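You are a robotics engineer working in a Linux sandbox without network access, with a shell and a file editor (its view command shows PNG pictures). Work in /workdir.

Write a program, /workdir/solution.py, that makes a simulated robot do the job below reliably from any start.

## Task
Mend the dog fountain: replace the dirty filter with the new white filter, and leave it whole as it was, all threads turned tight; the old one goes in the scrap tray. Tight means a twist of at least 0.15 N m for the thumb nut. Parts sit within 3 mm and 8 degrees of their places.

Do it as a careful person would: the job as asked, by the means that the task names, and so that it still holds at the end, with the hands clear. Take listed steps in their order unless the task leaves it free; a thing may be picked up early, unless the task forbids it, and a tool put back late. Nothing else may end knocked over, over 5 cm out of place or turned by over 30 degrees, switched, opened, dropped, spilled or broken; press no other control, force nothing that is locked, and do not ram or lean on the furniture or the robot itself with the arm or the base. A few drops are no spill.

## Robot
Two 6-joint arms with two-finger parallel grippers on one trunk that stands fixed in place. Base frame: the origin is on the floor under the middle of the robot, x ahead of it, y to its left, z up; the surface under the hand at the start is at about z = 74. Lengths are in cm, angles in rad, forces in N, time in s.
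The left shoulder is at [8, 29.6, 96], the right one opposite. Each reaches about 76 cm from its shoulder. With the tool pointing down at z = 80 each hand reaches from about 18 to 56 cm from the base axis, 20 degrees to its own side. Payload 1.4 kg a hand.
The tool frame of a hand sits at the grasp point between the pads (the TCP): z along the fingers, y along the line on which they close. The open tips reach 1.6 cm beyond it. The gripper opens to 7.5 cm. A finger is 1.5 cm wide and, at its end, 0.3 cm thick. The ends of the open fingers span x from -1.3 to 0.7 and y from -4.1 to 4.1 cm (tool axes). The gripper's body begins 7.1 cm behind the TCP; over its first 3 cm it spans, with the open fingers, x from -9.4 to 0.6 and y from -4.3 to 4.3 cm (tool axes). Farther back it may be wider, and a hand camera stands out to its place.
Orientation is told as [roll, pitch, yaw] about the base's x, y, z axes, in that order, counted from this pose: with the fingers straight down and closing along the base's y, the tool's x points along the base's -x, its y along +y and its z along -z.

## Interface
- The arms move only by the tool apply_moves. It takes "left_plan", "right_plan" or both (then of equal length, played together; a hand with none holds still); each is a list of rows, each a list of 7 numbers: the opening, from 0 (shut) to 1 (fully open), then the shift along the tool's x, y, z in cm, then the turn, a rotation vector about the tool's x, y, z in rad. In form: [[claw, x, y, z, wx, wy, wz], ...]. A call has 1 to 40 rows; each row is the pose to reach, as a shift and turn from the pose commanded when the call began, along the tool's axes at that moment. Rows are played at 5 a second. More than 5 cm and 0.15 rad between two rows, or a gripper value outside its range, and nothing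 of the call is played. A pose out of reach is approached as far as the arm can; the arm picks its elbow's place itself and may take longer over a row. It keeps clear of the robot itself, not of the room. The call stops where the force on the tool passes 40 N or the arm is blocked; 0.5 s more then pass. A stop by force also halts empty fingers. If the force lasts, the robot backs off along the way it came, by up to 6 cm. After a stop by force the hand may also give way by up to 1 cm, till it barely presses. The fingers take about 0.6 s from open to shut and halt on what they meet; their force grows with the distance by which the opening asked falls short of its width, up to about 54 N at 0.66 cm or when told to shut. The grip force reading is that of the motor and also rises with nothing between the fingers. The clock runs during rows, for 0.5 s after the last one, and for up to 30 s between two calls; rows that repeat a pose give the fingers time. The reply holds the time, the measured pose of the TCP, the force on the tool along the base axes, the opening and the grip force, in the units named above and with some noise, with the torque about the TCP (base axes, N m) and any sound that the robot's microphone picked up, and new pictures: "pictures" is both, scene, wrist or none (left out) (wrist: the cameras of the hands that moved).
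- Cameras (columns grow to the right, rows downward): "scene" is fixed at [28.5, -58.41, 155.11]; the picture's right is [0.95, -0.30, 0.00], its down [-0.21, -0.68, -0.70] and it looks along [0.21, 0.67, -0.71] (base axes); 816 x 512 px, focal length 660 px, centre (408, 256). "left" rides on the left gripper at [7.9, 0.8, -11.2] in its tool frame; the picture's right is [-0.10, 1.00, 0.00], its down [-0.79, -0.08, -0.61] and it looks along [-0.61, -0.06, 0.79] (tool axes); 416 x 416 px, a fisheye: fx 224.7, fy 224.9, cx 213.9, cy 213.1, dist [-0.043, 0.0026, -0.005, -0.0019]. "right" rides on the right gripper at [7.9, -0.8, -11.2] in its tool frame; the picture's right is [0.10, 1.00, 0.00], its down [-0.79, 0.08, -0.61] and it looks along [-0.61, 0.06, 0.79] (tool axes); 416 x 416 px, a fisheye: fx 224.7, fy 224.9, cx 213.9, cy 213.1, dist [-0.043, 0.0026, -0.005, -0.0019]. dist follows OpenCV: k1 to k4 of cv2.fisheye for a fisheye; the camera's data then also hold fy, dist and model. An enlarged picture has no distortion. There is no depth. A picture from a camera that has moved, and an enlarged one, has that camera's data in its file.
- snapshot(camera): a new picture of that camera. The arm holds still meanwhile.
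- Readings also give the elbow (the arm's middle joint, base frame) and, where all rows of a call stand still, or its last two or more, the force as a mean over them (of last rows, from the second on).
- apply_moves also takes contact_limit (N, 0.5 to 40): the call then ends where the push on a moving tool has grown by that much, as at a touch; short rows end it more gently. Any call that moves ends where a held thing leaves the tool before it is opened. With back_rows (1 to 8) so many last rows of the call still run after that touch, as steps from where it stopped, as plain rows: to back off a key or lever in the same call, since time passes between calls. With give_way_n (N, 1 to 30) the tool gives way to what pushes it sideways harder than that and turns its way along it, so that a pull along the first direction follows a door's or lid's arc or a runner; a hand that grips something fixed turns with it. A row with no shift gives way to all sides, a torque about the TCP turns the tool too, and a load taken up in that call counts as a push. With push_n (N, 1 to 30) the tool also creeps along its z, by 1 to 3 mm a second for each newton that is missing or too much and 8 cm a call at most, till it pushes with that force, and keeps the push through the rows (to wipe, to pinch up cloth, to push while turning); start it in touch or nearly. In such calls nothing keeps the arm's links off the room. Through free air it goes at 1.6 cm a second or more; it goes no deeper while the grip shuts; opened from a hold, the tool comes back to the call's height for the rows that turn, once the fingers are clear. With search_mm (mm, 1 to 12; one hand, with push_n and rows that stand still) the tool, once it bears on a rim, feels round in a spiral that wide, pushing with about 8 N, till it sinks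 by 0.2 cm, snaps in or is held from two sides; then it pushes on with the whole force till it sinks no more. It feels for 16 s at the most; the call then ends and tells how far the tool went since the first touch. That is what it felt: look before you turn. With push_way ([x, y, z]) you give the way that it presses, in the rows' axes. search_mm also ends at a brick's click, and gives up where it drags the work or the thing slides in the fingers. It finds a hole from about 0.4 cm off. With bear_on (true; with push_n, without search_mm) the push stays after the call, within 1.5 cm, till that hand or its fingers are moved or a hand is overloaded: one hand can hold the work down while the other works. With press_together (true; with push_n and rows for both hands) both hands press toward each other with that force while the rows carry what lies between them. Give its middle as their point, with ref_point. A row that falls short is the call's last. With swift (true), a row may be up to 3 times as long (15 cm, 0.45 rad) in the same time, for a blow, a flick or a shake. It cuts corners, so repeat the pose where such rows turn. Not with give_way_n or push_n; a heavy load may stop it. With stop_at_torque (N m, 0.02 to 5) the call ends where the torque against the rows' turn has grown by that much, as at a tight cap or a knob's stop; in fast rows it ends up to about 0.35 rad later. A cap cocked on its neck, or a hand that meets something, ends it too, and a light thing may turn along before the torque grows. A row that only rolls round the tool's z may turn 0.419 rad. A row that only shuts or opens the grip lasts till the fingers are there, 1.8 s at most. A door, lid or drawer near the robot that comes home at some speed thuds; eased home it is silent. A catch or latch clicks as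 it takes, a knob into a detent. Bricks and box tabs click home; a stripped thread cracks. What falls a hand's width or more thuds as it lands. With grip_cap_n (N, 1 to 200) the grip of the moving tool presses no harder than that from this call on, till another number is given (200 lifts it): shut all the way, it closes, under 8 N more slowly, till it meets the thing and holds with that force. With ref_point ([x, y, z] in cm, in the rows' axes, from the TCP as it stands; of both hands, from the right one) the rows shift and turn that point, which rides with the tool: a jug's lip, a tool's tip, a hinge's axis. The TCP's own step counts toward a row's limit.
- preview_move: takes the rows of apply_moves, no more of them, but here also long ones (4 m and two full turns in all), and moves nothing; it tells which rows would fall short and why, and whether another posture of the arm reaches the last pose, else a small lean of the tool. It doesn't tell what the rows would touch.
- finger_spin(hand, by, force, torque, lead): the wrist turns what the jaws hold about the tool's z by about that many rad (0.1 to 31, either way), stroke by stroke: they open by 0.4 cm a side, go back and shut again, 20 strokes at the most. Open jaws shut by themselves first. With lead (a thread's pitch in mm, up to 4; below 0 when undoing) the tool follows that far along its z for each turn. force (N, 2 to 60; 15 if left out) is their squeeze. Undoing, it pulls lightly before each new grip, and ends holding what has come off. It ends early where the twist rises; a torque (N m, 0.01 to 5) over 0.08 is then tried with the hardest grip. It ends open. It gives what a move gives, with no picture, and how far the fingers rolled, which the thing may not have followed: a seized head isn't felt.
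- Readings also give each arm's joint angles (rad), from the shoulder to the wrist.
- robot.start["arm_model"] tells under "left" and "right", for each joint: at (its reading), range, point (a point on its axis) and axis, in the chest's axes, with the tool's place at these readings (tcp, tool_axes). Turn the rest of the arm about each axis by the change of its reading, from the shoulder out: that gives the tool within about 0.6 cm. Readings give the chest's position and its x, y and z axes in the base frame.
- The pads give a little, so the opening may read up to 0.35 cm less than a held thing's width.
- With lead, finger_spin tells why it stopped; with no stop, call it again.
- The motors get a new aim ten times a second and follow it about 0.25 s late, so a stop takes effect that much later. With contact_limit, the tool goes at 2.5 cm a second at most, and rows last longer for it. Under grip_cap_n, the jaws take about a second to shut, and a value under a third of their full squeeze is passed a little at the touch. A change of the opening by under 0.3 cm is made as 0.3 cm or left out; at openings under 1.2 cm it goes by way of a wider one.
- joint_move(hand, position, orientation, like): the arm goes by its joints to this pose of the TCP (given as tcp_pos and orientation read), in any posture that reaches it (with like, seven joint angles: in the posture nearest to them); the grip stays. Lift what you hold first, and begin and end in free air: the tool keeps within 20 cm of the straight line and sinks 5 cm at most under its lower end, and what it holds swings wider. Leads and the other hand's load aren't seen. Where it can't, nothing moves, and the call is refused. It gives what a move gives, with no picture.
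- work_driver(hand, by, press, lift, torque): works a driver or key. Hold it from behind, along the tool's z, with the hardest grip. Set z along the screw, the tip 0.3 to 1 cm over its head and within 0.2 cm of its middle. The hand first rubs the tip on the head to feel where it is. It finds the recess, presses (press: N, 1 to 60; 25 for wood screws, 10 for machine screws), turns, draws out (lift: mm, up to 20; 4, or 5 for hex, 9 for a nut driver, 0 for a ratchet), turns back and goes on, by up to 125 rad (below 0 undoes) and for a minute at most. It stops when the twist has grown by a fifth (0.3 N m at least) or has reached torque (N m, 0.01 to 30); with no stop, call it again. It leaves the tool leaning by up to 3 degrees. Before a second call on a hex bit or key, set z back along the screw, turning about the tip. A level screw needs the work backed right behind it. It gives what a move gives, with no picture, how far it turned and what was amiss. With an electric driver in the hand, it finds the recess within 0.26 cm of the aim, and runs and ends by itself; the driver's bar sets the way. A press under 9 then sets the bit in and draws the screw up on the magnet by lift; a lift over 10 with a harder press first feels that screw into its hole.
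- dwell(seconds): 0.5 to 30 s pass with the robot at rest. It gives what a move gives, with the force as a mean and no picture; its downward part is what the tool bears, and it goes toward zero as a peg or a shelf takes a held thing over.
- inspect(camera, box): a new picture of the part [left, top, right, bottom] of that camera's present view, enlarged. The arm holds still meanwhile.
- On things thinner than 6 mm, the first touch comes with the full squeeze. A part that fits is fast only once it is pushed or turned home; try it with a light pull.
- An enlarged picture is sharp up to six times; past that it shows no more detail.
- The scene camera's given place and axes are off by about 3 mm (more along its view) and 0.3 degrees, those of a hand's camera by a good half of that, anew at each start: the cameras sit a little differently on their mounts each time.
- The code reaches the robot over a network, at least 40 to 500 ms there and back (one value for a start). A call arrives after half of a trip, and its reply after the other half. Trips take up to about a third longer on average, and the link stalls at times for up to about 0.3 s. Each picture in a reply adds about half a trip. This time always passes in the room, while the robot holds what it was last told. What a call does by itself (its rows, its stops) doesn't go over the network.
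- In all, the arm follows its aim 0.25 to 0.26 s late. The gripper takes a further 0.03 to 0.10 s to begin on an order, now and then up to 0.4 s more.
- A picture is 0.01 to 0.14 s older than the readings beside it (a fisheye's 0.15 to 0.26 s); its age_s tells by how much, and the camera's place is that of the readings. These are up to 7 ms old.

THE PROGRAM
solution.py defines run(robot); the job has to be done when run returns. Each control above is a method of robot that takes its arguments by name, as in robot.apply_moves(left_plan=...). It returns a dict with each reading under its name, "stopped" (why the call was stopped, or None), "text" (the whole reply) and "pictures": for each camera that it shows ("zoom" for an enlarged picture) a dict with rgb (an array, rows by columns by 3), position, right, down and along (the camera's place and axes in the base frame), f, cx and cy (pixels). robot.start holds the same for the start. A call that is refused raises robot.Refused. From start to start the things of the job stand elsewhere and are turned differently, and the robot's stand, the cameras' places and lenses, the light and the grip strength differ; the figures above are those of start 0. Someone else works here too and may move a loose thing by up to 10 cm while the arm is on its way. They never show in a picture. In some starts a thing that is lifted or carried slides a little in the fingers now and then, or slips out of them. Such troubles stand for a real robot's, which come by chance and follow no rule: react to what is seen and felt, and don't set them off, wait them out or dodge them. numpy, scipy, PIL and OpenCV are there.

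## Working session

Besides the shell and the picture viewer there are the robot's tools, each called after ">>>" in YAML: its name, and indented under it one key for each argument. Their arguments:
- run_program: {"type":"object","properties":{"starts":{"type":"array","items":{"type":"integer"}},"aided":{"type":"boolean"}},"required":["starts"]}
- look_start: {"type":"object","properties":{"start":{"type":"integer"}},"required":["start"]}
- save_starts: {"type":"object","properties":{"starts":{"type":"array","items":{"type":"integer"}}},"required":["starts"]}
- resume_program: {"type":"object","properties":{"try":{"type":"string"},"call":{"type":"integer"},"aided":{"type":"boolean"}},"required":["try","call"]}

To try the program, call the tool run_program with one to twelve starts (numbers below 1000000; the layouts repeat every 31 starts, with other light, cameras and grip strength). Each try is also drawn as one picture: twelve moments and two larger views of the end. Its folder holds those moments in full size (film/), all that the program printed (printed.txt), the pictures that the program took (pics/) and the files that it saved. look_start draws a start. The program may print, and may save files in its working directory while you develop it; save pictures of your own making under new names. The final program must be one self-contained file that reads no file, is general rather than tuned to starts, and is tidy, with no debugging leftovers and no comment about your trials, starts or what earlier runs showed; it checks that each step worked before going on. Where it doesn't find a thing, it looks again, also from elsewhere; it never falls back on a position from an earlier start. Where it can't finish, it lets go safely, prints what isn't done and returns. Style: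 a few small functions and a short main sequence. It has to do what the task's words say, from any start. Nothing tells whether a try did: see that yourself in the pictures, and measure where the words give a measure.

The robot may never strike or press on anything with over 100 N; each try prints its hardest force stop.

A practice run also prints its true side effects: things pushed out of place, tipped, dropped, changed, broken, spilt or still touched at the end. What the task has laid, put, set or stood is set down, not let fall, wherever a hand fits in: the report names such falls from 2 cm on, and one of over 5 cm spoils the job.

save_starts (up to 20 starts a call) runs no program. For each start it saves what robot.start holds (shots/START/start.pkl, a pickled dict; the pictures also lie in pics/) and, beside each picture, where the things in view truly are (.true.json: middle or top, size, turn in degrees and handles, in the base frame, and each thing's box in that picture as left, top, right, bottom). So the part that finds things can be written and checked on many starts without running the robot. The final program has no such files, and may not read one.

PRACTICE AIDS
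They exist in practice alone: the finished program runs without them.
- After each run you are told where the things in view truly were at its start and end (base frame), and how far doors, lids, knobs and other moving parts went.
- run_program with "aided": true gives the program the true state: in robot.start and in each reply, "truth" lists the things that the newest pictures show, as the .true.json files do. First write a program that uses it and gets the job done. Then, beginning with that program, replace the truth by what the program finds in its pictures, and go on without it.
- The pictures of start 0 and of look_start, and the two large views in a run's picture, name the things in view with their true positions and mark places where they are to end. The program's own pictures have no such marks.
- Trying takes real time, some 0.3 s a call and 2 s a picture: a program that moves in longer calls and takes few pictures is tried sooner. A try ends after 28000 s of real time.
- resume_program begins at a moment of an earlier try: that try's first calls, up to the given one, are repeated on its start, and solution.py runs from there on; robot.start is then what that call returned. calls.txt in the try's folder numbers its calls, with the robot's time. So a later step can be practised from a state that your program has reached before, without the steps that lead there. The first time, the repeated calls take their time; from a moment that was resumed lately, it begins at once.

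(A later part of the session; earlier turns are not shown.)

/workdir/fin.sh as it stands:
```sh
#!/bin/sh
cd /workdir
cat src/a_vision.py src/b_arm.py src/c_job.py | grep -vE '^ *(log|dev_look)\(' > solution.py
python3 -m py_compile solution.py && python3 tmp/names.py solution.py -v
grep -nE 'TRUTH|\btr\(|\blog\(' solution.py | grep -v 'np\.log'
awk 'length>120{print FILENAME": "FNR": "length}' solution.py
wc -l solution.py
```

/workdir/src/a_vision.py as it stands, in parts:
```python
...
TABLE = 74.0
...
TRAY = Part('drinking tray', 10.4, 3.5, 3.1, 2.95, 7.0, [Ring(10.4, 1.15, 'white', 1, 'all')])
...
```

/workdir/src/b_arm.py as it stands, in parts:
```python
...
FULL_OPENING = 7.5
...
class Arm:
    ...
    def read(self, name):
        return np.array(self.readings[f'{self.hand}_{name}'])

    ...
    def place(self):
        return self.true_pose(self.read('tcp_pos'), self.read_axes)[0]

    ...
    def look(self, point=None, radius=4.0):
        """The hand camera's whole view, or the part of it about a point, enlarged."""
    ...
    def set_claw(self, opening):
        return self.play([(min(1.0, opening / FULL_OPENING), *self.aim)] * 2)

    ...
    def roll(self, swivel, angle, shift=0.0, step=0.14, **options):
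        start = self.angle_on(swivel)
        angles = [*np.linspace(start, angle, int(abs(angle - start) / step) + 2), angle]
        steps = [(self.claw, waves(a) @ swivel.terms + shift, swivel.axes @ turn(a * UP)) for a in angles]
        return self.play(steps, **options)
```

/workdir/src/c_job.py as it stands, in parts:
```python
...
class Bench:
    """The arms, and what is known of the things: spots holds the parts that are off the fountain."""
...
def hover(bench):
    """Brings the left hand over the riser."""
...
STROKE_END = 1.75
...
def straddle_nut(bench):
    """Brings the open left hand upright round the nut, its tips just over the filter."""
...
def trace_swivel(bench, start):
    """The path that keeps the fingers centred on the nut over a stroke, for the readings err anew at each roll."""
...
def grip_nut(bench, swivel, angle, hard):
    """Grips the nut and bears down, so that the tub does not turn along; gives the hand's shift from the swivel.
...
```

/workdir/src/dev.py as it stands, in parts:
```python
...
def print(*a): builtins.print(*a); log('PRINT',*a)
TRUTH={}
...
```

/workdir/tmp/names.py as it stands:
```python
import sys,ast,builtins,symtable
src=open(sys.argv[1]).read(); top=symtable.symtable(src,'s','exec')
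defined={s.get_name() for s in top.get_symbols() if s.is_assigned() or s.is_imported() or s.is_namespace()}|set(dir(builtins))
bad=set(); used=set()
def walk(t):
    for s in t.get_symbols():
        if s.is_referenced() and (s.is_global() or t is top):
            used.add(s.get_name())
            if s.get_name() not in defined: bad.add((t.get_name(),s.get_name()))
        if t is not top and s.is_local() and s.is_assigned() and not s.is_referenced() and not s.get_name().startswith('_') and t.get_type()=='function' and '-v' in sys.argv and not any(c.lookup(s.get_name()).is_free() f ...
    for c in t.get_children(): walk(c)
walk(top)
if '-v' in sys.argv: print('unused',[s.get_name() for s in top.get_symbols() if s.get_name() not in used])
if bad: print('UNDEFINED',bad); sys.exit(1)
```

View /workdir/runs/037_start211/film.png

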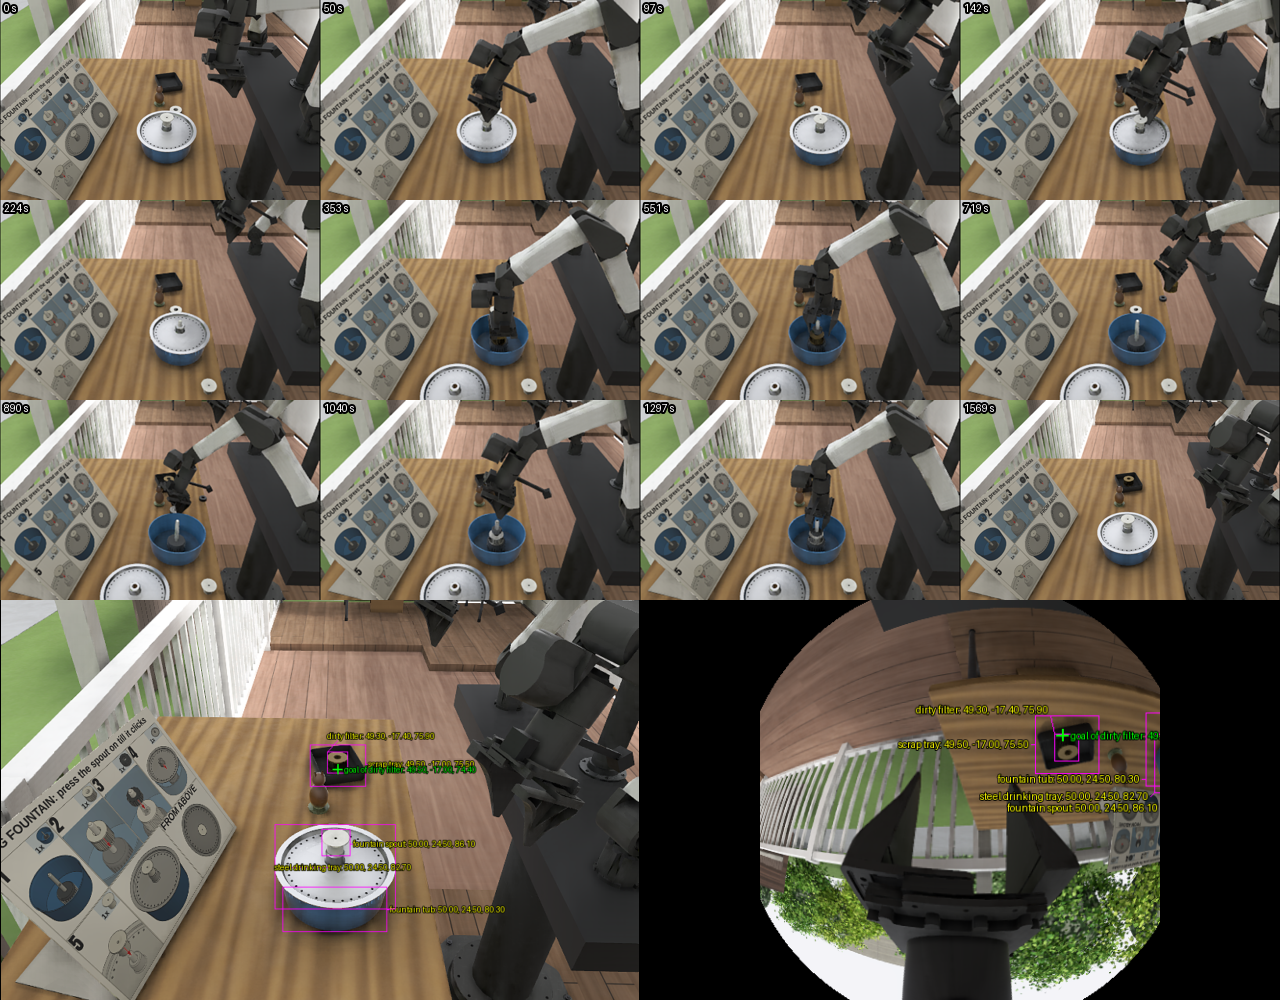

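```bash
cd /workdir && ls runs/037_start211 runs/037_start211/film && cat runs/037_start211/printed.txt | head && ls runs/037_start211/pics | wc -l && head -5 runs/037_start211/calls.txt
```

```text
runs/037_start211:
calls.txt
film
film.png
pics
printed.txt
solution.py

runs/037_start211/film:
00_0s.png
01_50s.png
02_97s.png
03_142s.png
04_224s.png
05_353s.png
06_551s.png
07_719s.png
08_890s.png
09_1040s.png
10_1297s.png
11_1569s.png
The fountain is mended.
254
1 4.6 s apply_moves
2 5.6 s apply_moves
3 7.4 s apply_moves
4 8.5 s dwell
5 8.6 s snapshot
```

```bash
cd /workdir && cat b.sh && ls src tmp | head -100 && python3 - <<'EOF'
from PIL import Image
import glob
ims=[]
for s in range(200,212):
    im=Image.open(f'runs/037_start{s}/film.png').convert('RGB')
    ims.append(im.crop((0,600,640,1000)).resize((480,300)))
M=Image.new('RGB',(480*3,300*4))
for i,im in enumerate(ims): M.paste(im,(480*(i%3),300*(i//3)))
M.save('tmp/ends037.png')
EOF
```

```text
cd /workdir && cat src/a_vision.py src/b_arm.py src/c_job.py src/dev.py src/$1.py > solution.py && python3 -m py_compile solution.py
mkdir -p /tmp/chk && cp solution.py /tmp/chk/ && cd /tmp/chk && python3 /workdir/tmp/names.py solution.py && python3 -c "import solution; solution.run; print('built')"
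src:
a_vision.py
b_arm.py
c_job.py
dev.py
none.py
t1.py
t10.py
t2.py
t3.py
t4.py
t5.py
t6.py
t7.py
t8.py
t9.py

tmp:
a1.py
a2.py
a3.py
a4.py
a5.py
b1.py
cl.sh
e1.py
e2.py
ed.py
err.pkl
k2.py
kin.py
lay.py
lg.sh
lib0.py
lv.py
m.png
mont.py
n1.py
n2.py
names.py
plan.py
pr.py
q.py
q2.py
sheet.py
st.py
strokes.py
tab.py
tb.sh
tg.sh
vis0.py
vs.py
```

View /workdir/tmp/ends037.png

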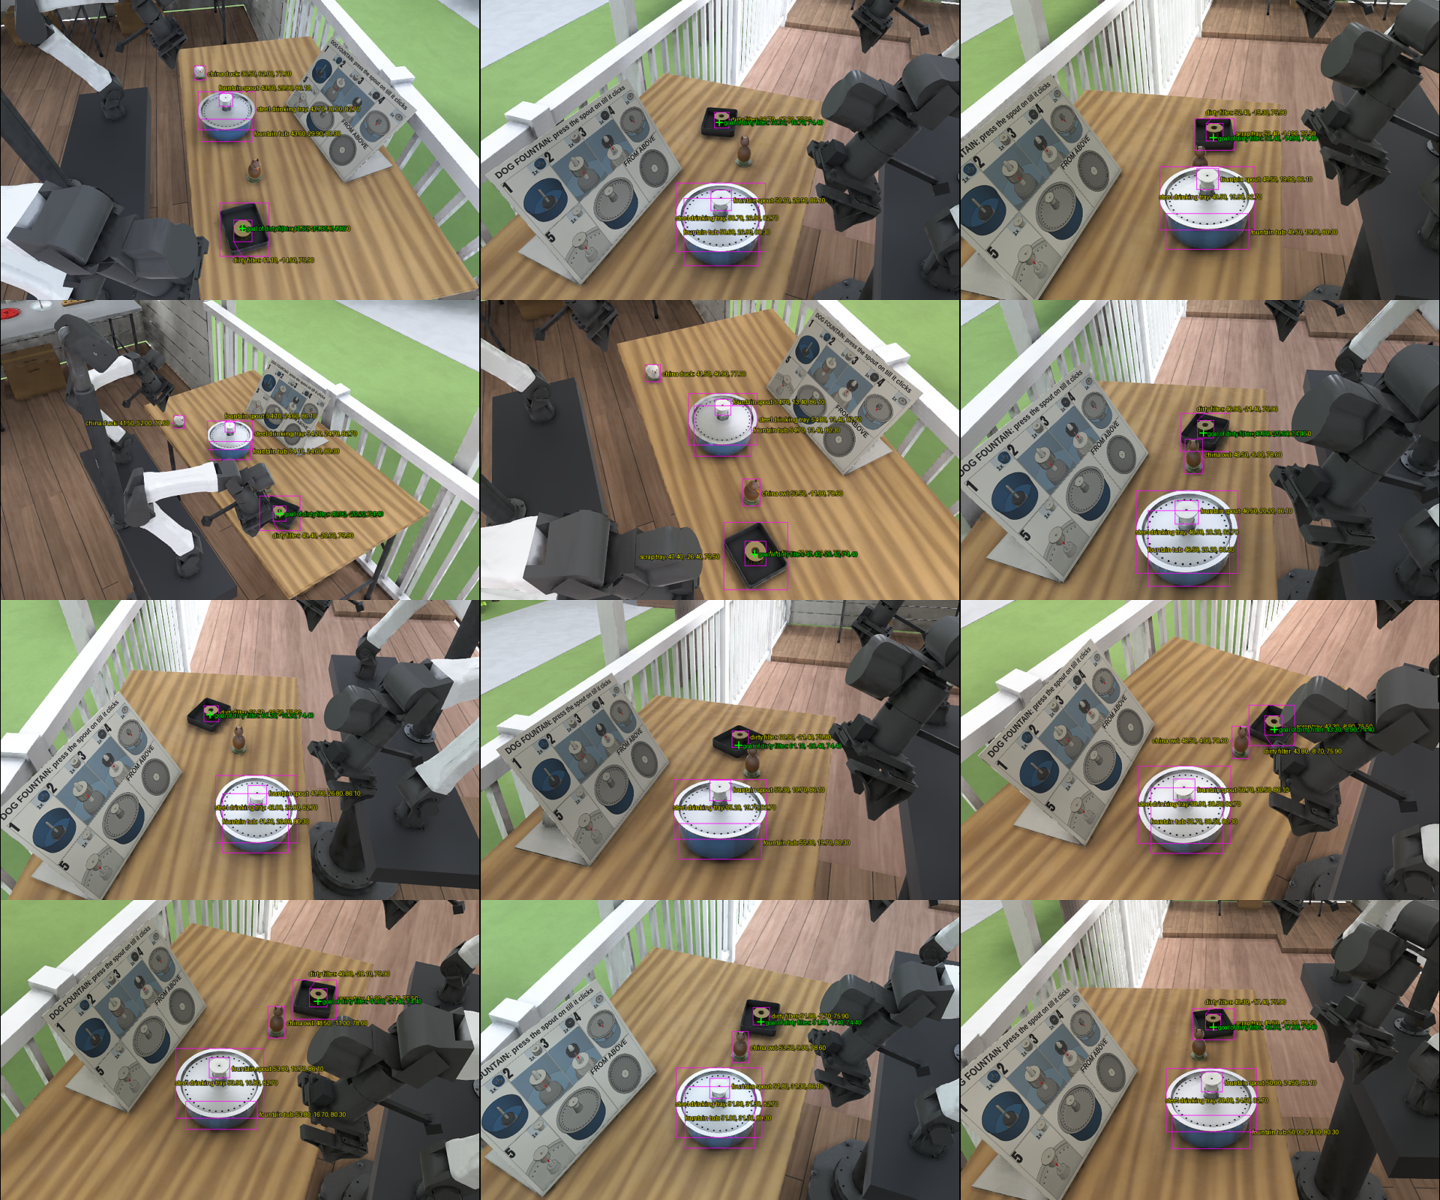

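```bash
cd /workdir && cat src/dev.py && for t in t5 t7 t8 t10; do echo "--- $t"; cat src/$t.py; done | head -150; grep -n -i "undo\|breakaway\|loosen" src/t*.py | head
```

```text
# ---------------- development harness ----------------
import builtins, pickle, sys, traceback
np.set_printoptions(precision=2,suppress=True,linewidth=220)
_log=open('log.txt','w')
def log(*a): builtins.print(*a,file=_log,flush=True)
def print(*a): builtins.print(*a); log('PRINT',*a)
TRUTH={}
_n=[0]
_SHORT={'fountain tub':'tub','white filter':'new','dirty filter':'old','thumb nut':'nut','steel drinking tray':'tray','drinking tray':'tray','fountain spout':'spout'}
def tr(*names):
    names=[_SHORT.get(n,n) for n in names]
    return ' | '.join('%s %s z%.1f y%d t%d'%(n,TRUTH[n]['centre'][:2],TRUTH[n]['foot_top_z'][0],TRUTH[n]['yaw'],TRUTH[n]['tilt']) for n in names if n in TRUTH)
def note_truth(r):
    for t in r.get('truth') or []: TRUTH[_SHORT.get(t['name'],t['name'])]=t
_call=Arm.call
def _logged(self,control,**k):
    r=_call(self,control,**k); _n[0]+=1; note_truth(r)
    f=sys._getframe(1); st=[]
    while f and f.f_code.co_name!='run' and len(st)<9: st.append(f.f_code.co_name); f=f.f_back
    st=[s for s in st[::-1] if s not in ('play','glide','<listcomp>','<lambda>','go','attempt')]
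    if control not in ('snapshot','inspect','dwell'):
        extra=[l for l in r['text'].split('\n') if not l.startswith(('time','left_','right_','chest','stops so far','stopped in','left joints allow','right joints allow'))]
        e=np.degrees(Rotation.from_matrix(self.axes@FINGERS_DOWN).as_euler('xyz')).round(1)
        log('  #%d t%.0f'%(_n[0],r['time']),self.hand[0],'/'.join(st[-3:]),self.place,e,'F',self.read('ft_force'),'Tz',self.read('torque')[2],'w',self.read('grip_width'),(r['stopped'] or '')[:150],extra or '')
        if 'reach' in r['text']: log('   JOINTS',self.read('joint angles'),[l for l in r['text'].split('\n') if 'allow' in l])
    return r
Arm.call=_logged
VIEWS=[]
_look=Arm.look
def _look2(self,*a,**k):
    v=_look(self,*a,**k); v.n=_n[0]; v.hand=(self.hand,self.place,self.axes); v.truth=dict(TRUTH)
    v.load=(self.part.name,tuple(self.load)) if self.part else None
    v.where=[sys._getframe(i).f_code.co_name for i in (1,2,3)]
    VIEWS.append(dict({k:x for k,x in v.__dict__.items() if k!='shades'},rgb=v.rgb.astype(np.uint8))); return v
Arm.look=_look2
def dev_look(arm,tag,part):
    if TRUTH:
        arm.look(); n=_SHORT.get(part.name,part.name)
        if n in TRUTH and 'tub' in TRUTH:
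            d=tz(n)-tz('tub'); u=arm.outward(arm.place); log(tag,n,'out %.2f side %.2f z %.2f tilt %d'%(d@u,np.cross(u,d)[2],d[2],TRUTH[n]['tilt']))
    else: log(tag)
_see=see_fountain
def see_fountain(bench,arm):
    p=_see(bench,arm); log('FOUNTAIN',arm.hand,p,np.degrees(arm.skew),'%.2f'%arm.rise,tr('tub')); return p
def tz(n): t=TRUTH[n]; return np.array([*t['centre'][:2],t['foot_top_z'][0]])
go=run
def run(robot):
    note_truth(robot.start)
    try: go(robot)
    except Exception: print(traceback.format_exc()[-600:])
    finally: pickle.dump(VIEWS,open('views.pkl','wb'))
--- t5
def go(robot):
    note_truth(robot.start)
    rd=dict(robot.start); b=Bench(); L=b.left=Arm(robot,'left',rd); R=b.right=Arm(robot,'right',rd)
    c=tz('tub'); ax=L.facing(c); u=L.outward(c); new=tz('new'); scrap=np.array(TRUTH['scrap']['top'])
    L.move(c-8*u+23*UP,ax); views=[L.look()]
    L.move(c+18.5*UP,ax); L.calibrate_mount(views+[L.look()])
    home=b.tub=see_fountain(L,c,True)
    if L.distance(home)>L.reach(0)+2.5: slide_fountain(b,np.r_[L.base,TABLE]+(L.reach(0)+2)*u)
    c=b.tub; v=np.array([-u[1],u[0],0]); park={SPOUT.name:c-14*u+11*v,TRAY.name:c+24*v+4*u,NUT.name:c-16*u-1*v,OLD_FILTER.name:c-11*u-14*v}
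    pull_spout(b); put(L,SPOUT,park[SPOUT.name])
    take_off(b,TRAY); put(L,TRAY,park[TRAY.name])
    unscrew_nut(b); take_off(b,NUT); see_held(L,NUT); put(L,NUT,park[NUT.name])
    take_off(b,OLD_FILTER); see_held(L,OLD_FILTER); put(L,OLD_FILTER,park[OLD_FILTER.name]); rest(L)
    lean=R.lean_for(scrap); pick(R,OLD_FILTER,park[OLD_FILTER.name],lean); put(R,OLD_FILTER,scrap,lean); R.look(); rest(R)
    pick(L,NEW_FILTER,new); put_on(b,NEW_FILTER); release(L,NEW_FILTER)
    pick(L,NUT,park[NUT.name]); put_on(b,NUT); release(L,NUT); tighten_nut(b)
    L.lift(); b.tub=see_fountain(L,b.tub,False)
    pick(L,TRAY,park[TRAY.name]); put_on(b,TRAY); release(L,TRAY)
    pick(L,SPOUT,park[SPOUT.name]); put_on(b,SPOUT); release(L,SPOUT); L.lift()
    slide_fountain(b,home); rest(L)
--- t7
def go(robot):
    bench = Bench(robot)
    find_fountain(bench); home=bench.tub
    move_fountain(bench, home-7*bench.left.outward(home))
    move_fountain(bench, home)
--- t8

def probe(bench,tag):
    arm=bench.left; view=arm.look(); pose=find(view,TUB,bench.tub,2,0.05)
    u=arm.outward(bench.ref); R=np.array([u,np.cross(UP,u)])
    t=TRUTH['tub']; true=R@(tz('tub')-bench.true0)*10
    if pose:
        e=R@(pose.foot+7.3*pose.axis-arm.place)*10; rel=np.degrees(R@(pose.axis-arm.axes@[0,0,-1.]))
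    else: e=rel=np.full(2,np.nan)
    log('PROBE %-6s hand %5.1f %5.1f z%.2f | ecc %5.1f %5.1f reltilt %4.1f %4.1f | true %5.1f %5.1f yaw %5.1f tilt %.1f nutz %.2f nyaw %d | F %s Tz %.2f w %.2f'%(tag,*(R@(arm.place-bench.ref)*10),arm.place[2],*e,*rel,*true,t['yaw'],t['tilt'],TRUTH['nut']['foot_top_z'][0],TRUTH['nut']['yaw'],np.round(np.r_[R@arm.read('ft_force'),arm.push]).astype(int),arm.read('torque')[2],arm.read('grip_width')))
    return pose

def go(robot):
    bench = Bench(robot)
    attempt(bench, find_fountain)
    attempt(bench, bring_fountain_near)
    for part in (SPOUT, TRAY):
        attempt(bench, remove, part)
    arm, middle = bench.left, straddle_nut(bench)
    bench.ref=bench.tub; bench.true0=tz('tub')
    for k in range(10):
        mode=['fast','fast','fast','slow','slow','light','light','light','fast','fast'][k]
        log('PROBE ---',k,mode)
        arm.set_claw(WIDE)
        arm.roll(middle,0.0)
        pose=probe(bench,'open0')
        if pose and k:
            bench.tub=np.r_[(pose.foot+7.3*pose.axis)[:2],TABLE]
            arm.move(np.r_[bench.tub[:2],middle[0][2]],within=0.12); middle=(np.r_[arm.aim[0][:2],middle[0][2]],middle[1])
            probe(bench,'recen')
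        arm.roll(middle,STROKE/2); probe(bench,'open+')
        arm.play([(0,*arm.aim)]*2,grip_cap_n=6 if mode=='light' else 200); probe(bench,'shut')
        bear=0 if mode=='light' else BEAR; step=0.1 if mode=='slow' else 0.4
        arm.roll(middle,STROKE/2,bear); probe(bench,'bear')
        arm.roll(middle,0.0,bear,step); probe(bench,'mid')
        arm.roll(middle,-STROKE/2,bear,step); probe(bench,'end')
        arm.glide(middle[0]); arm.set_claw(WIDE); probe(bench,'open-')
--- t10

GAIN=[0.6]
def grip_nut(bench, swivel, angle, hard):
    arm = bench.left
    arm.roll(swivel, angle)
    arm.glide(arm.aim[0] + off_centre(bench) * [GAIN[0], GAIN[0], 1.0])
    arm.set_claw(0)
    if not arm.holds(NUT): raise Trouble('the thumb nut was not caught')
    if hard: arm.lower(arm.place - UP, 15)
    else: arm.glide(arm.aim[0] - 0.65 * UP)
    return arm.aim[0] - waves(angle) @ swivel.terms
def go(robot):
    bench=Bench(robot)
    for name in list(STEPS)[:4]: attempt(bench,STEPS[name])
    for g in (1.0,0.6,0.85):
        GAIN[0]=g
        for step in (unscrew_nut,tighten_nut):
            hover(bench); a=TRUTH['tub']['yaw']; p=tz('tub')
            attempt(bench,step); hover(bench)
            log('RES',g,step.__name__[:3],'yaw %.0f'%((TRUTH['tub']['yaw']-a+180)%360-180),'mv %.1f'%apart(tz('tub'),p))
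```

```bash
cd /workdir && python3 - <<'EOF'
for s in range(200,212):
    L=[l.split() for l in open(f'runs/037_start{s}/calls.txt')]
    # last long run of consecutive apply_moves followed by dwell/snapshot + dwell/inspect
    names=[l[3] for l in L]
    runs=[];i=0
    while i<len(names):
        j=i
        while j<len(names) and names[j]=='apply_moves': j+=1
        if j-i>=12: runs.append((i+1,j,float(L[j-1][1])))
        i=j+1
    print(s,len(L),runs[-9:])
EOF
ls runs/037_start211/pics | tail -40 | tr '\n' ' '
```

```text
200 857 [(363, 379, 707.5), (386, 397, 739.8), (444, 461, 850.0), (502, 521, 946.7), (549, 561, 1008.3), (574, 594, 1054.0), (718, 731, 1363.7), (770, 790, 1455.5), (829, 849, 1543.6)]
201 978 [(443, 454, 730.0), (501, 516, 830.3), (558, 582, 921.3), (610, 623, 978.1), (634, 659, 1022.8), (783, 797, 1307.5), (839, 860, 1395.2), (902, 929, 1482.3), (937, 975, 1527.4)]
202 981 [(439, 452, 732.0), (499, 513, 823.5), (555, 579, 916.8), (608, 621, 971.8), (633, 659, 1015.8), (785, 800, 1303.0), (842, 867, 1391.5), (909, 931, 1482.8), (939, 978, 1529.7)]
203 976 [(441, 454, 753.0), (501, 516, 851.0), (558, 581, 945.4), (609, 624, 1005.7), (636, 660, 1050.2), (786, 801, 1344.2), (843, 865, 1432.7), (905, 926, 1515.0), (934, 973, 1565.8)]
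204 952 [(437, 449, 802.2), (495, 507, 898.2), (549, 572, 998.6), (600, 612, 1060.2), (625, 648, 1109.8), (771, 784, 1430.5), (824, 845, 1523.7), (885, 907, 1613.1), (915, 949, 1666.3)]
205 919 [(489, 502, 988.2), (529, 540, 1060.5), (545, 566, 1099.0), (594, 607, 1167.9), (618, 643, 1222.9), (766, 780, 1559.2), (821, 846, 1668.9), (874, 885, 1740.8), (890, 911, 1774.7)]
206 887 [(370, 386, 809.6), (393, 406, 849.5), (452, 468, 973.8), (509, 533, 1094.1), (561, 575, 1169.2), (586, 611, 1228.5), (734, 752, 1586.9), (793, 817, 1700.7), (858, 879, 1805.9)]
207 1013 [(555, 572, 962.0), (583, 594, 994.8), (599, 623, 1028.9), (651, 663, 1085.1), (676, 701, 1130.8), (827, 840, 1435.6), (883, 903, 1525.7), (946, 968, 1614.8), (976, 1010, 1662.0)]
208 995 [(509, 522, 896.4), (550, 561, 963.4), (566, 591, 1000.4), (620, 634, 1063.7), (650, 674, 1115.6), (802, 816, 1424.8), (857, 882, 1522.0), (924, 946, 1612.8), (954, 992, 1664.1)]
209 988 [(438, 451, 908.8), (497, 513, 1025.2), (580, 602, 1194.5), (630, 643, 1268.1), (654, 677, 1323.9), (802, 816, 1671.0), (856, 880, 1782.1), (921, 941, 1887.5), (949, 985, 1950.8)]
210 993 [(511, 525, 955.9), (553, 564, 1028.1), (569, 595, 1069.8), (624, 638, 1137.3), (651, 675, 1188.9), (801, 814, 1514.6), (855, 880, 1618.1), (922, 945, 1718.2), (953, 990, 1774.2)]
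211 988 [(505, 520, 838.2), (548, 559, 900.7), (564, 590, 935.9), (619, 633, 994.3), (646, 670, 1039.1), (796, 811, 1344.7), (854, 874, 1430.8), (914, 940, 1516.7), (948, 985, 1563.4)]
848_left.json 848_left.png 857_left.json 857_left.png 875_left.json 875_left.png 877_zoom.json 877_zoom.png 881_left.json 881_left.png 885_left.json 885_left.png 890_left.json 890_left.png 893_left.json 893_left.png 897_left.json 897_left.png 903_left.json 903_left.png 916_left.json 916_left.png 939_left.json 939_left.png 943_left.json 943_left.png 948_left.json 948_left.png 952_left.json 952_left.png 955_left.json 955_left.png 959_left.json 959_left.png 965_zoom.json 965_zoom.png 975_left.json 975_left.png 977_zoom.json 977_zoom.png 
```

```bash
cd /workdir && cat > src/t11.py <<'EOF'

class Wrap:
    def __init__(self, robot):
        self._r=robot; self.start=dict(robot.start); pics={}
        for cam in ('left','right'): pics[cam]=robot.snapshot(camera=cam)['pictures'][cam]
        self.start['pictures']=pics
    def __getattr__(self,n): return getattr(self._r,n)
def go(robot):
    bench=Bench(Wrap(robot)); arm=bench.left
    bench.spots[TRAY.name]=np.array([0,90,TABLE]); bench.tub=np.r_[arm.place[:2],TABLE]
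    arm.set_claw(FULL_OPENING); hover(bench); hover(bench)
    straddle_nut(bench); swivel=trace_swivel(bench,STROKE_END)
    idle=[]
    arm.roll(swivel,0.6)
    for a in 0.6-np.arange(1,9)*0.03:
        arm.roll(swivel,a); idle.append(arm.read('torque')[2])
    builtins.print('idle',np.array(idle))
    shift=grip_nut(bench,swivel,0.3,hard=True); T=[];Y=[];Z=[]
    for a in 0.3-np.arange(0,24)*0.03:
        arm.roll(swivel,a,shift); T.append(arm.read('torque')[2]); arm.look()
        Y.append(TRUTH['nut']['yaw']-TRUTH['tub']['yaw']); Z.append(TRUTH['tub']['yaw'])
    builtins.print('undo torque over idle',np.array(T)-np.median(idle)); builtins.print('nut yaw',np.array(Y)-Y[0]); builtins.print('tub yaw',np.array(Z)-Z[0])
EOF
sh b.sh t11
```

```text
built
```

>>> resume_program:
  try: "037_start211"
  call: 811
  aided: true

```text
start 211: the program ran to its end; ended at 1463 s after 124 calls; force stops 0; side effects: pf nut is still touched; picture: runs/038_start211/film.png
truly, at the start (base frame, cm): fountain tub middle [50.3, 23.7, 80.3], turned -69.0 degrees; white filter middle [46.5, 6.4, 75.5], turned -92.0 degrees; steel drinking tray middle [50.3, 23.7, 82.7], turned -69.0 degrees; fountain spout middle [50.3, 23.7, 86.1], turned -69.0 degrees; scrap top [49.5, -17.0, 74.4], turned -74.0 degrees; china owl middle [53.5, -1.0, 78.6], turned -79.0 degrees; scrap tray middle [49.5, -17.0, 75.5], turned -74.0 degrees; china duck middle [41.5, 56.9, 77.6], turned -86.0 degrees
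truly, at the end (base frame, cm): fountain tub middle [47.0, 24.2, 80.3], turned -73.0 degrees; white filter middle [47.1, 24.3, 79.1], turned -115.0 degrees; steel drinking tray middle [59.5, 43.4, 75.7], turned -79.0 degrees; thumb nut middle [47.0, 24.2, 81.3], turned -140.0 degrees; fountain spout middle [37.6, 42.0, 75.5], turned -42.0 degrees; dirty filter middle [49.3, -17.4, 75.9], turned -134.0 degrees; scrap top [49.5, -17.0, 74.4], turned -74.0 degrees; china owl middle [53.5, -1.0, 78.6], turned -79.0 degrees; china duck middle [41.5, 56.9, 77.6], turned -86.0 degrees; fountain leaflet middle [84.3, 25.4, 87.3], turned -102.0 degrees; scrap tray middle [49.5, -17.0, 75.5], turned -74.0 degrees
idle [-0.06 -0.05 -0.06 -0.05 -0.03 -0.05 -0.04 -0.04]
undo torque over idle [ 0.01 -0.24 -0.47 -0.63 -0.6  -0.61 -0.61 -0.55 -0.53 -0.33 -0.26 -0.24 -0.16  0.03  0.04 -0.08 -0.27 -0.4  -0.47 -0.49 -0.36 -0.25 -0.18 -0.13]
nut yaw [ 0.  0.  0.  1.  1.  2.  2.  2.  2.  3.  3.  3.  3.  3.  3.  3.  3.  4.  4.  6.  8. 10. 12. 14.]
tub yaw [0. 0. 0. 0. 0. 0. 0. 1. 1. 1. 1. 1. 1. 1. 1. 1. 1. 1. 1. 1. 1. 1. 1. 1.]
```

>>> resume_program:
  try: "037_start200"
  call: 731
  aided: true

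```text
start 200: the program ran to its end; ended at 1499 s after 121 calls; force stops 0; side effects: pf nut is still touched; picture: runs/039_start200/film.png
truly, at the start (base frame, cm): fountain tub middle [42.9, 29.7, 80.3], turned -69.0 degrees; white filter middle [40.9, 8.7, 75.5], turned 80.0 degrees; steel drinking tray middle [42.9, 29.7, 82.7], turned -69.0 degrees; fountain spout middle [42.9, 29.7, 86.1], turned -69.0 degrees; scrap top [41.5, -13.8, 74.4], turned -84.0 degrees; scrap tray middle [41.5, -13.8, 75.5], turned -84.0 degrees; china owl middle [48.5, 4.0, 78.6], turned -79.0 degrees; china duck middle [36.5, 62.0, 77.6], turned -86.0 degrees
truly, at the end (base frame, cm): fountain tub middle [43.5, 30.0, 80.3], turned -68.0 degrees; white filter middle [43.6, 30.0, 79.1], turned 116.0 degrees; steel drinking tray middle [55.6, 53.9, 75.7], turned -44.0 degrees; thumb nut middle [43.5, 30.0, 81.3], turned -140.0 degrees; fountain spout middle [32.4, 44.9, 75.5], turned -39.0 degrees; dirty filter middle [41.1, -14.6, 75.9], turned -137.0 degrees; scrap top [41.5, -13.8, 74.4], turned -84.0 degrees; china owl middle [48.5, 4.0, 78.6], turned -79.0 degrees; china duck middle [36.5, 62.0, 77.6], turned -86.0 degrees; scrap tray middle [41.5, -13.8, 75.5], turned -84.0 degrees; fountain leaflet middle [82.1, 18.7, 87.3], turned -80.0 degrees
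idle [ 0.02 -0.05 -0.07 -0.07 -0.03 -0.05 -0.01 -0.07]
undo torque over idle [ 0.12 -0.13 -0.25 -0.45 -0.54 -0.5  -0.38 -0.24 -0.21 -0.17 -0.11 -0.12 -0.06 -0.07 -0.05 -0.02  0.   -0.03 -0.04 -0.04 -0.01 -0.02 -0.02 -0.03]
nut yaw [ 0.  0.  0.  1.  2.  4.  6.  9. 11. 13. 15. 16. 18. 20. 22. 24. 25. 27. 28. 30. 32. 34. 35. 37.]
tub yaw [0. 0. 0. 0. 0. 0. 0. 0. 0. 0. 0. 0. 0. 0. 0. 0. 0. 0. 0. 0. 0. 0. 0. 0.]
```

>>> resume_program:
  try: "037_start204"
  call: 784
  aided: true

```text
start 204: the program ran to its end; ended at 1567 s after 125 calls; force stops 0; side effects: pf nut is still touched; picture: runs/040_start204/film.png
truly, at the start (base frame, cm): fountain tub middle [56.0, 13.3, 80.3], turned -27.0 degrees; white filter middle [41.6, -5.4, 75.5], turned -81.0 degrees; steel drinking tray middle [56.0, 13.3, 82.7], turned -27.0 degrees; fountain spout middle [56.0, 13.3, 86.1], turned -27.0 degrees; scrap top [47.4, -26.4, 74.4], turned -83.0 degrees; china owl middle [53.5, -11.0, 78.6], turned -79.0 degrees; scrap tray middle [47.4, -26.4, 75.5], turned -83.0 degrees; china duck middle [41.5, 46.9, 77.6], turned -86.0 degrees
truly, at the end (base frame, cm): fountain tub middle [46.3, 16.2, 80.3], turned -25.0 degrees; white filter middle [46.2, 16.2, 79.1], turned -54.0 degrees; steel drinking tray middle [59.2, 43.9, 75.7], turned 10.0 degrees; thumb nut middle [46.3, 16.2, 81.3], turned -94.0 degrees; fountain spout middle [37.1, 33.0, 75.5], turned -2.0 degrees; dirty filter middle [47.6, -26.2, 75.9], turned -76.0 degrees; scrap top [47.4, -26.4, 74.4], turned -83.0 degrees; china owl middle [53.5, -11.0, 78.6], turned -79.0 degrees; china duck middle [41.5, 46.9, 77.6], turned -86.0 degrees; scrap tray middle [47.4, -26.4,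 75.5], turned -83.0 degrees; fountain leaflet middle [88.8, 7.6, 87.3], turned -84.0 degrees
idle [-0.03 -0.04  0.02 -0.05 -0.02 -0.03 -0.04 -0.04]
undo torque over idle [ 0.08 -0.15 -0.4  -0.45 -0.36 -0.26 -0.21 -0.17 -0.12 -0.08 -0.05 -0.04 -0.05 -0.08 -0.04 -0.01 -0.02 -0.04 -0.05 -0.04 -0.04 -0.07 -0.07 -0.02]
nut yaw [ 0.  0.  1.  2.  5.  7.  8. 10. 12. 14. 16. 18. 19. 21. 23. 25. 26. 28. 30. 31. 33. 34. 36. 38.]
tub yaw [0. 0. 0. 0. 0. 0. 0. 0. 0. 0. 0. 0. 0. 0. 0. 0. 0. 0. 0. 0. 0. 0. 0. 0.]
```

```bash
cd /workdir && sh fin.sh >/dev/null; md5sum solution.py bak/solution_2130.py runs/037_start211/solution.py
```

```text
e9c8ba6e3a3582bf36c5f3e1c1b6cfc9  solution.py
e9c8ba6e3a3582bf36c5f3e1c1b6cfc9  bak/solution_2130.py
e9c8ba6e3a3582bf36c5f3e1c1b6cfc9  runs/037_start211/solution.py
```

>>> run_program:
  starts: [212,213,214,215,216,217,218,219,220,221]

```text
start 212: the program ran to its end; ended at 1605 s after 997 calls; force stops 0; side effects: none; picture: runs/041_start212/film.png
truly, at the start (base frame, cm): fountain tub middle [49.8, 25.4, 80.3], turned -41.0 degrees; white filter middle [37.7, -9.5, 75.5], turned -143.0 degrees; steel drinking tray middle [49.8, 25.4, 82.7], turned -41.0 degrees; fountain spout middle [49.8, 25.4, 86.1], turned -41.0 degrees; scrap top [60.1, -18.4, 74.4], turned -119.0 degrees; china owl middle [48.5, -1.0, 78.6], turned -79.0 degrees; china duck middle [36.5, 56.9, 77.6], turned -86.0 degrees; scrap tray middle [60.1, -18.4, 75.5], turned -119.0 degrees
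truly, at the end (base frame, cm): fountain tub middle [48.8, 25.5, 80.3], turned -41.0 degrees; steel drinking tray middle [48.9, 25.5, 82.7], turned -42.0 degrees; fountain spout middle [48.8, 25.5, 86.1], turned -41.0 degrees; dirty filter middle [59.4, -18.5, 75.9], turned -143.0 degrees; scrap top [60.1, -18.4, 74.4], turned -119.0 degrees; china duck middle [36.5, 56.9, 77.6], turned -86.0 degrees
Trouble: the drinking tray slipped from the hand.
The fountain is mended.

start 213: the program ran to its end; ended at 1645 s after 985 calls; force stops 0; side effects: none; picture: runs/041_start213/film.png
truly, at the start (base frame, cm): fountain tub middle [52.2, 20.1, 80.3], turned -119.0 degrees; white filter middle [47.0, 1.6, 75.5], turned 163.0 degrees; steel drinking tray middle [52.2, 20.1, 82.7], turned -119.0 degrees; fountain spout middle [52.2, 20.1, 86.1], turned -119.0 degrees; scrap top [62.6, -16.5, 74.4], turned -59.0 degrees; china duck middle [36.5, 51.9, 77.6], turned -86.0 degrees; china owl middle [48.5, -6.0, 78.6], turned -79.0 degrees
truly, at the end (base frame, cm): fountain tub middle [51.8, 20.8, 80.3], turned -119.0 degrees; steel drinking tray middle [51.9, 20.8, 82.7], turned -120.0 degrees; fountain spout middle [51.8, 20.8, 86.1], turned -121.0 degrees; dirty filter middle [62.1, -16.7, 75.9], turned 170.0 degrees; scrap top [62.7, -16.5, 74.4], turned -59.0 degrees; china owl middle [48.5, -6.0, 78.6], turned -79.0 degrees
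The fountain is mended.

start 214: the program ran to its end; ended at 1654 s after 995 calls; force stops 0; side effects: none; picture: runs/041_start214/film.png
truly, at the start (base frame, cm): fountain tub middle [52.6, 28.9, 80.3], turned -95.0 degrees; white filter middle [35.1, -2.4, 75.5], turned 100.0 degrees; steel drinking tray middle [52.6, 28.9, 82.7], turned -95.0 degrees; fountain spout middle [52.6, 28.9, 86.1], turned -95.0 degrees; scrap top [50.4, -13.1, 74.4], turned -96.0 degrees; china owl middle [48.5, 4.0, 78.6], turned -79.0 degrees; scrap tray middle [50.4, -13.1, 75.5], turned -96.0 degrees; china duck middle [36.5, 62.0, 77.6], turned -86.0 degrees
truly, at the end (base frame, cm): fountain tub middle [51.8, 29.1, 80.3], turned -95.0 degrees; steel drinking tray middle [51.9, 29.2, 82.7], turned -94.0 degrees; fountain spout middle [51.8, 29.1, 86.1], turned -94.0 degrees; dirty filter middle [49.9, -13.3, 75.9], turned -173.0 degrees; scrap top [50.4, -13.1, 74.4], turned -96.0 degrees; china duck middle [36.5, 62.0, 77.6], turned -86.0 degrees; scrap tray middle [50.4, -13.1, 75.5], turned -96.0 degrees; china owl middle [48.5, 4.0, 78.6], turned -79.0 degrees
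The fountain is mended.

start 215: the program ran to its end; ended at 1851 s after 1064 calls; force stops 0; side effects: none; picture: runs/041_start215/film.png
truly, at the start (base frame, cm): fountain tub middle [53.5, 37.0, 80.3], turned -33.0 degrees; white filter middle [35.7, 21.8, 75.5], turned 0.0 degrees; steel drinking tray middle [53.5, 37.0, 82.7], turned -33.0 degrees; fountain spout middle [53.5, 37.0, 86.1], turned -33.0 degrees; scrap top [40.6, -10.5, 74.4], turned -83.0 degrees; scrap tray middle [40.6, -10.5, 75.5], turned -83.0 degrees; china owl middle [48.5, 4.0, 78.6], turned -79.0 degrees; china duck middle [36.5, 62.0, 77.6], turned -86.0 degrees
truly, at the end (base frame, cm): fountain tub middle [52.6, 37.0, 80.3], turned -38.0 degrees; steel drinking tray middle [52.7, 37.1, 82.7], turned -35.0 degrees; fountain spout middle [52.6, 37.0, 86.1], turned -33.0 degrees; dirty filter middle [40.7, -10.6, 75.9], turned -99.0 degrees; scrap top [40.6, -10.5, 74.4], turned -83.0 degrees; china duck middle [36.5, 62.0, 77.6], turned -86.0 degrees; scrap tray middle [40.6, -10.5, 75.5], turned -83.0 degrees; china owl middle [48.5, 4.0, 78.6], turned -79.0 degrees
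Trouble: the dirty filter slipped from the hand.
The fountain is mended.

start 216: the program ran to its end; ended at 1522 s after 887 calls; force stops 0; side effects: none; picture: runs/041_start216/film.png
truly, at the start (base frame, cm): fountain tub middle [48.4, 22.5, 80.3], turned -59.0 degrees; white filter middle [36.7, -8.2, 75.5], turned -53.0 degrees; steel drinking tray middle [48.4, 22.5, 82.7], turned -59.0 degrees; fountain spout middle [48.4, 22.5, 86.1], turned -59.0 degrees; scrap top [60.6, -14.3, 74.4], turned -93.0 degrees; china owl middle [48.5, -1.0, 78.6], turned -79.0 degrees; china duck middle [36.5, 57.0, 77.6], turned -86.0 degrees; scrap tray middle [60.6, -14.3, 75.5], turned -93.0 degrees
truly, at the end (base frame, cm): fountain tub middle [49.1, 22.2, 80.3], turned -61.0 degrees; steel drinking tray middle [49.2, 22.2, 82.7], turned -62.0 degrees; fountain spout middle [49.1, 22.2, 86.1], turned -60.0 degrees; dirty filter middle [60.5, -14.5, 75.9], turned -140.0 degrees; scrap top [60.7, -14.3, 74.4], turned -93.0 degrees
The fountain is mended.

start 217: the program ran to its end; ended at 1695 s after 985 calls; force stops 0; side effects: none; picture: runs/041_start217/film.png
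truly, at the start (base frame, cm): fountain tub middle [56.4, 17.9, 80.3], turned -123.0 degrees; white filter middle [33.4, -6.8, 75.5], turned 62.0 degrees; steel drinking tray middle [56.4, 17.9, 82.7], turned -123.0 degrees; fountain spout middle [56.4, 17.9, 86.1], turned -123.0 degrees; scrap top [48.8, -15.4, 74.4], turned -51.0 degrees; china owl middle [48.5, -1.0, 78.6], turned -79.0 degrees; scrap tray middle [48.8, -15.4, 75.5], turned -51.0 degrees
truly, at the end (base frame, cm): fountain tub middle [55.8, 18.1, 80.3], turned -126.0 degrees; steel drinking tray middle [55.9, 18.2, 82.7], turned -125.0 degrees; fountain spout middle [55.8, 18.1, 86.1], turned -122.0 degrees; dirty filter middle [49.2, -15.4, 75.9], turned -162.0 degrees; scrap top [48.8, -15.4, 74.4], turned -51.0 degrees; china duck middle [36.5, 56.9, 77.6], turned -86.0 degrees; scrap tray middle [48.8, -15.4, 75.5], turned -51.0 degrees
The fountain is mended.

start 218: the program ran to its end; ended at 1974 s after 1007 calls; force stops 0; side effects: none; picture: runs/041_start218/film.png
truly, at the start (base frame, cm): fountain tub middle [52.5, 17.8, 80.3], turned -134.0 degrees; white filter middle [45.5, -5.3, 75.5], turned -163.0 degrees; steel drinking tray middle [52.5, 17.8, 82.7], turned -134.0 degrees; fountain spout middle [52.5, 17.8, 86.1], turned -134.0 degrees; scrap top [65.8, -8.5, 74.4], turned -62.0 degrees; china owl middle [53.5, -6.0, 78.6], turned -79.0 degrees; china duck middle [41.5, 51.9, 77.6], turned -86.0 degrees
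truly, at the end (base frame, cm): fountain tub middle [51.6, 18.0, 80.3], turned -128.0 degrees; steel drinking tray middle [51.6, 18.0, 82.7], turned -122.0 degrees; fountain spout middle [51.6, 18.0, 86.1], turned -132.0 degrees; dirty filter middle [65.4, -9.3, 75.9], turned -178.0 degrees; scrap top [65.8, -8.5, 74.4], turned -62.0 degrees; china duck middle [41.5, 51.9, 77.6], turned -86.0 degrees
Trouble: the thumb nut is no longer where it was seen.
The fountain is mended.

start 219: the program ran to its end; ended at 1536 s after 962 calls; force stops 0; side effects: none; picture: runs/041_start219/film.png
truly, at the start (base frame, cm): fountain tub middle [55.9, 18.6, 80.3], turned -116.0 degrees; white filter middle [38.8, -5.0, 75.5], turned -134.0 degrees; steel drinking tray middle [55.9, 18.6, 82.7], turned -116.0 degrees; fountain spout middle [55.9, 18.6, 86.1], turned -116.0 degrees; scrap top [45.9, -17.8, 74.4], turned -95.0 degrees; china duck middle [41.5, 51.9, 77.6], turned -86.0 degrees; scrap tray middle [45.9, -17.8, 75.5], turned -95.0 degrees; china owl middle [53.5, -6.0, 78.6], turned -79.0 degrees
truly, at the end (base frame, cm): fountain tub middle [55.1, 18.9, 80.3], turned -122.0 degrees; steel drinking tray middle [55.1, 18.9, 82.7], turned -127.0 degrees; fountain spout middle [55.1, 18.9, 86.1], turned -117.0 degrees; dirty filter middle [46.0, -18.3, 75.9], turned -148.0 degrees; scrap top [45.9, -17.8, 74.4], turned -95.0 degrees; china duck middle [41.5, 51.9, 77.6], turned -86.0 degrees; scrap tray middle [45.9, -17.8, 75.5], turned -95.0 degrees
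The fountain is mended.

start 220: the program ran to its end; ended at 1817 s after 1026 calls; force stops 0; side effects: none; picture: runs/041_start220/film.png
truly, at the start (base frame, cm): fountain tub middle [56.6, 18.4, 80.3], turned -117.0 degrees; white filter middle [36.9, 7.2, 75.5], turned -40.0 degrees; steel drinking tray middle [56.6, 18.4, 82.7], turned -117.0 degrees; fountain spout middle [56.6, 18.4, 86.1], turned -117.0 degrees; scrap top [57.0, -18.7, 74.4], turned -87.0 degrees; china owl middle [48.5, -1.0, 78.6], turned -79.0 degrees; scrap tray middle [57.0, -18.7, 75.5], turned -87.0 degrees
truly, at the end (base frame, cm): fountain tub middle [55.9, 18.8, 80.3], turned -122.0 degrees; steel drinking tray middle [56.1, 18.8, 82.7], turned -123.0 degrees; fountain spout middle [55.9, 18.8, 86.1], turned -121.0 degrees; dirty filter middle [56.5, -19.3, 75.9], turned -178.0 degrees; scrap top [57.0, -18.7, 74.4], turned -87.0 degrees
Trouble: the dirty filter is no longer where it was seen.
The fountain is mended.

start 221: the program ran to its end; ended at 1649 s after 984 calls; force stops 0; side effects: none; picture: runs/041_start221/film.png
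truly, at the start (base frame, cm): fountain tub middle [53.9, 19.9, 80.3], turned -102.0 degrees; white filter middle [36.8, -5.4, 75.5], turned -65.0 degrees; steel drinking tray middle [53.9, 19.9, 82.7], turned -102.0 degrees; fountain spout middle [53.9, 19.9, 86.1], turned -102.0 degrees; scrap top [59.1, -13.7, 74.4], turned -97.0 degrees; china owl middle [48.5, -6.0, 78.6], turned -79.0 degrees; scrap tray middle [59.1, -13.7, 75.5], turned -97.0 degrees; china duck middle [36.5, 51.9, 77.6], turned -86.0 degrees
truly, at the end (base frame, cm): fountain tub middle [53.1, 20.3, 80.3], turned -105.0 degrees; steel drinking tray middle [53.2, 20.4, 82.7], turned -105.0 degrees; fountain spout middle [53.1, 20.3, 86.1], turned -105.0 degrees; dirty filter middle [59.1, -14.1, 75.9], turned -168.0 degrees; scrap top [59.1, -13.7, 74.4], turned -97.0 degrees; china owl middle [48.5, -6.0, 78.6], turned -79.0 degrees
The fountain is mended.
```

```bash
cd /workdir && python3 - <<'EOF'
from PIL import Image
a=[Image.open(f'runs/041_start{s}/film.png').convert('RGB').crop((0,0,1280,600)) for s in (212,215)]
M=Image.new('RGB',(1280,1200))
for i,im in enumerate(a): M.paste(im,(0,600*i))
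M.save('tmp/slips041.png')
EOF
```

```text
(no output)
```

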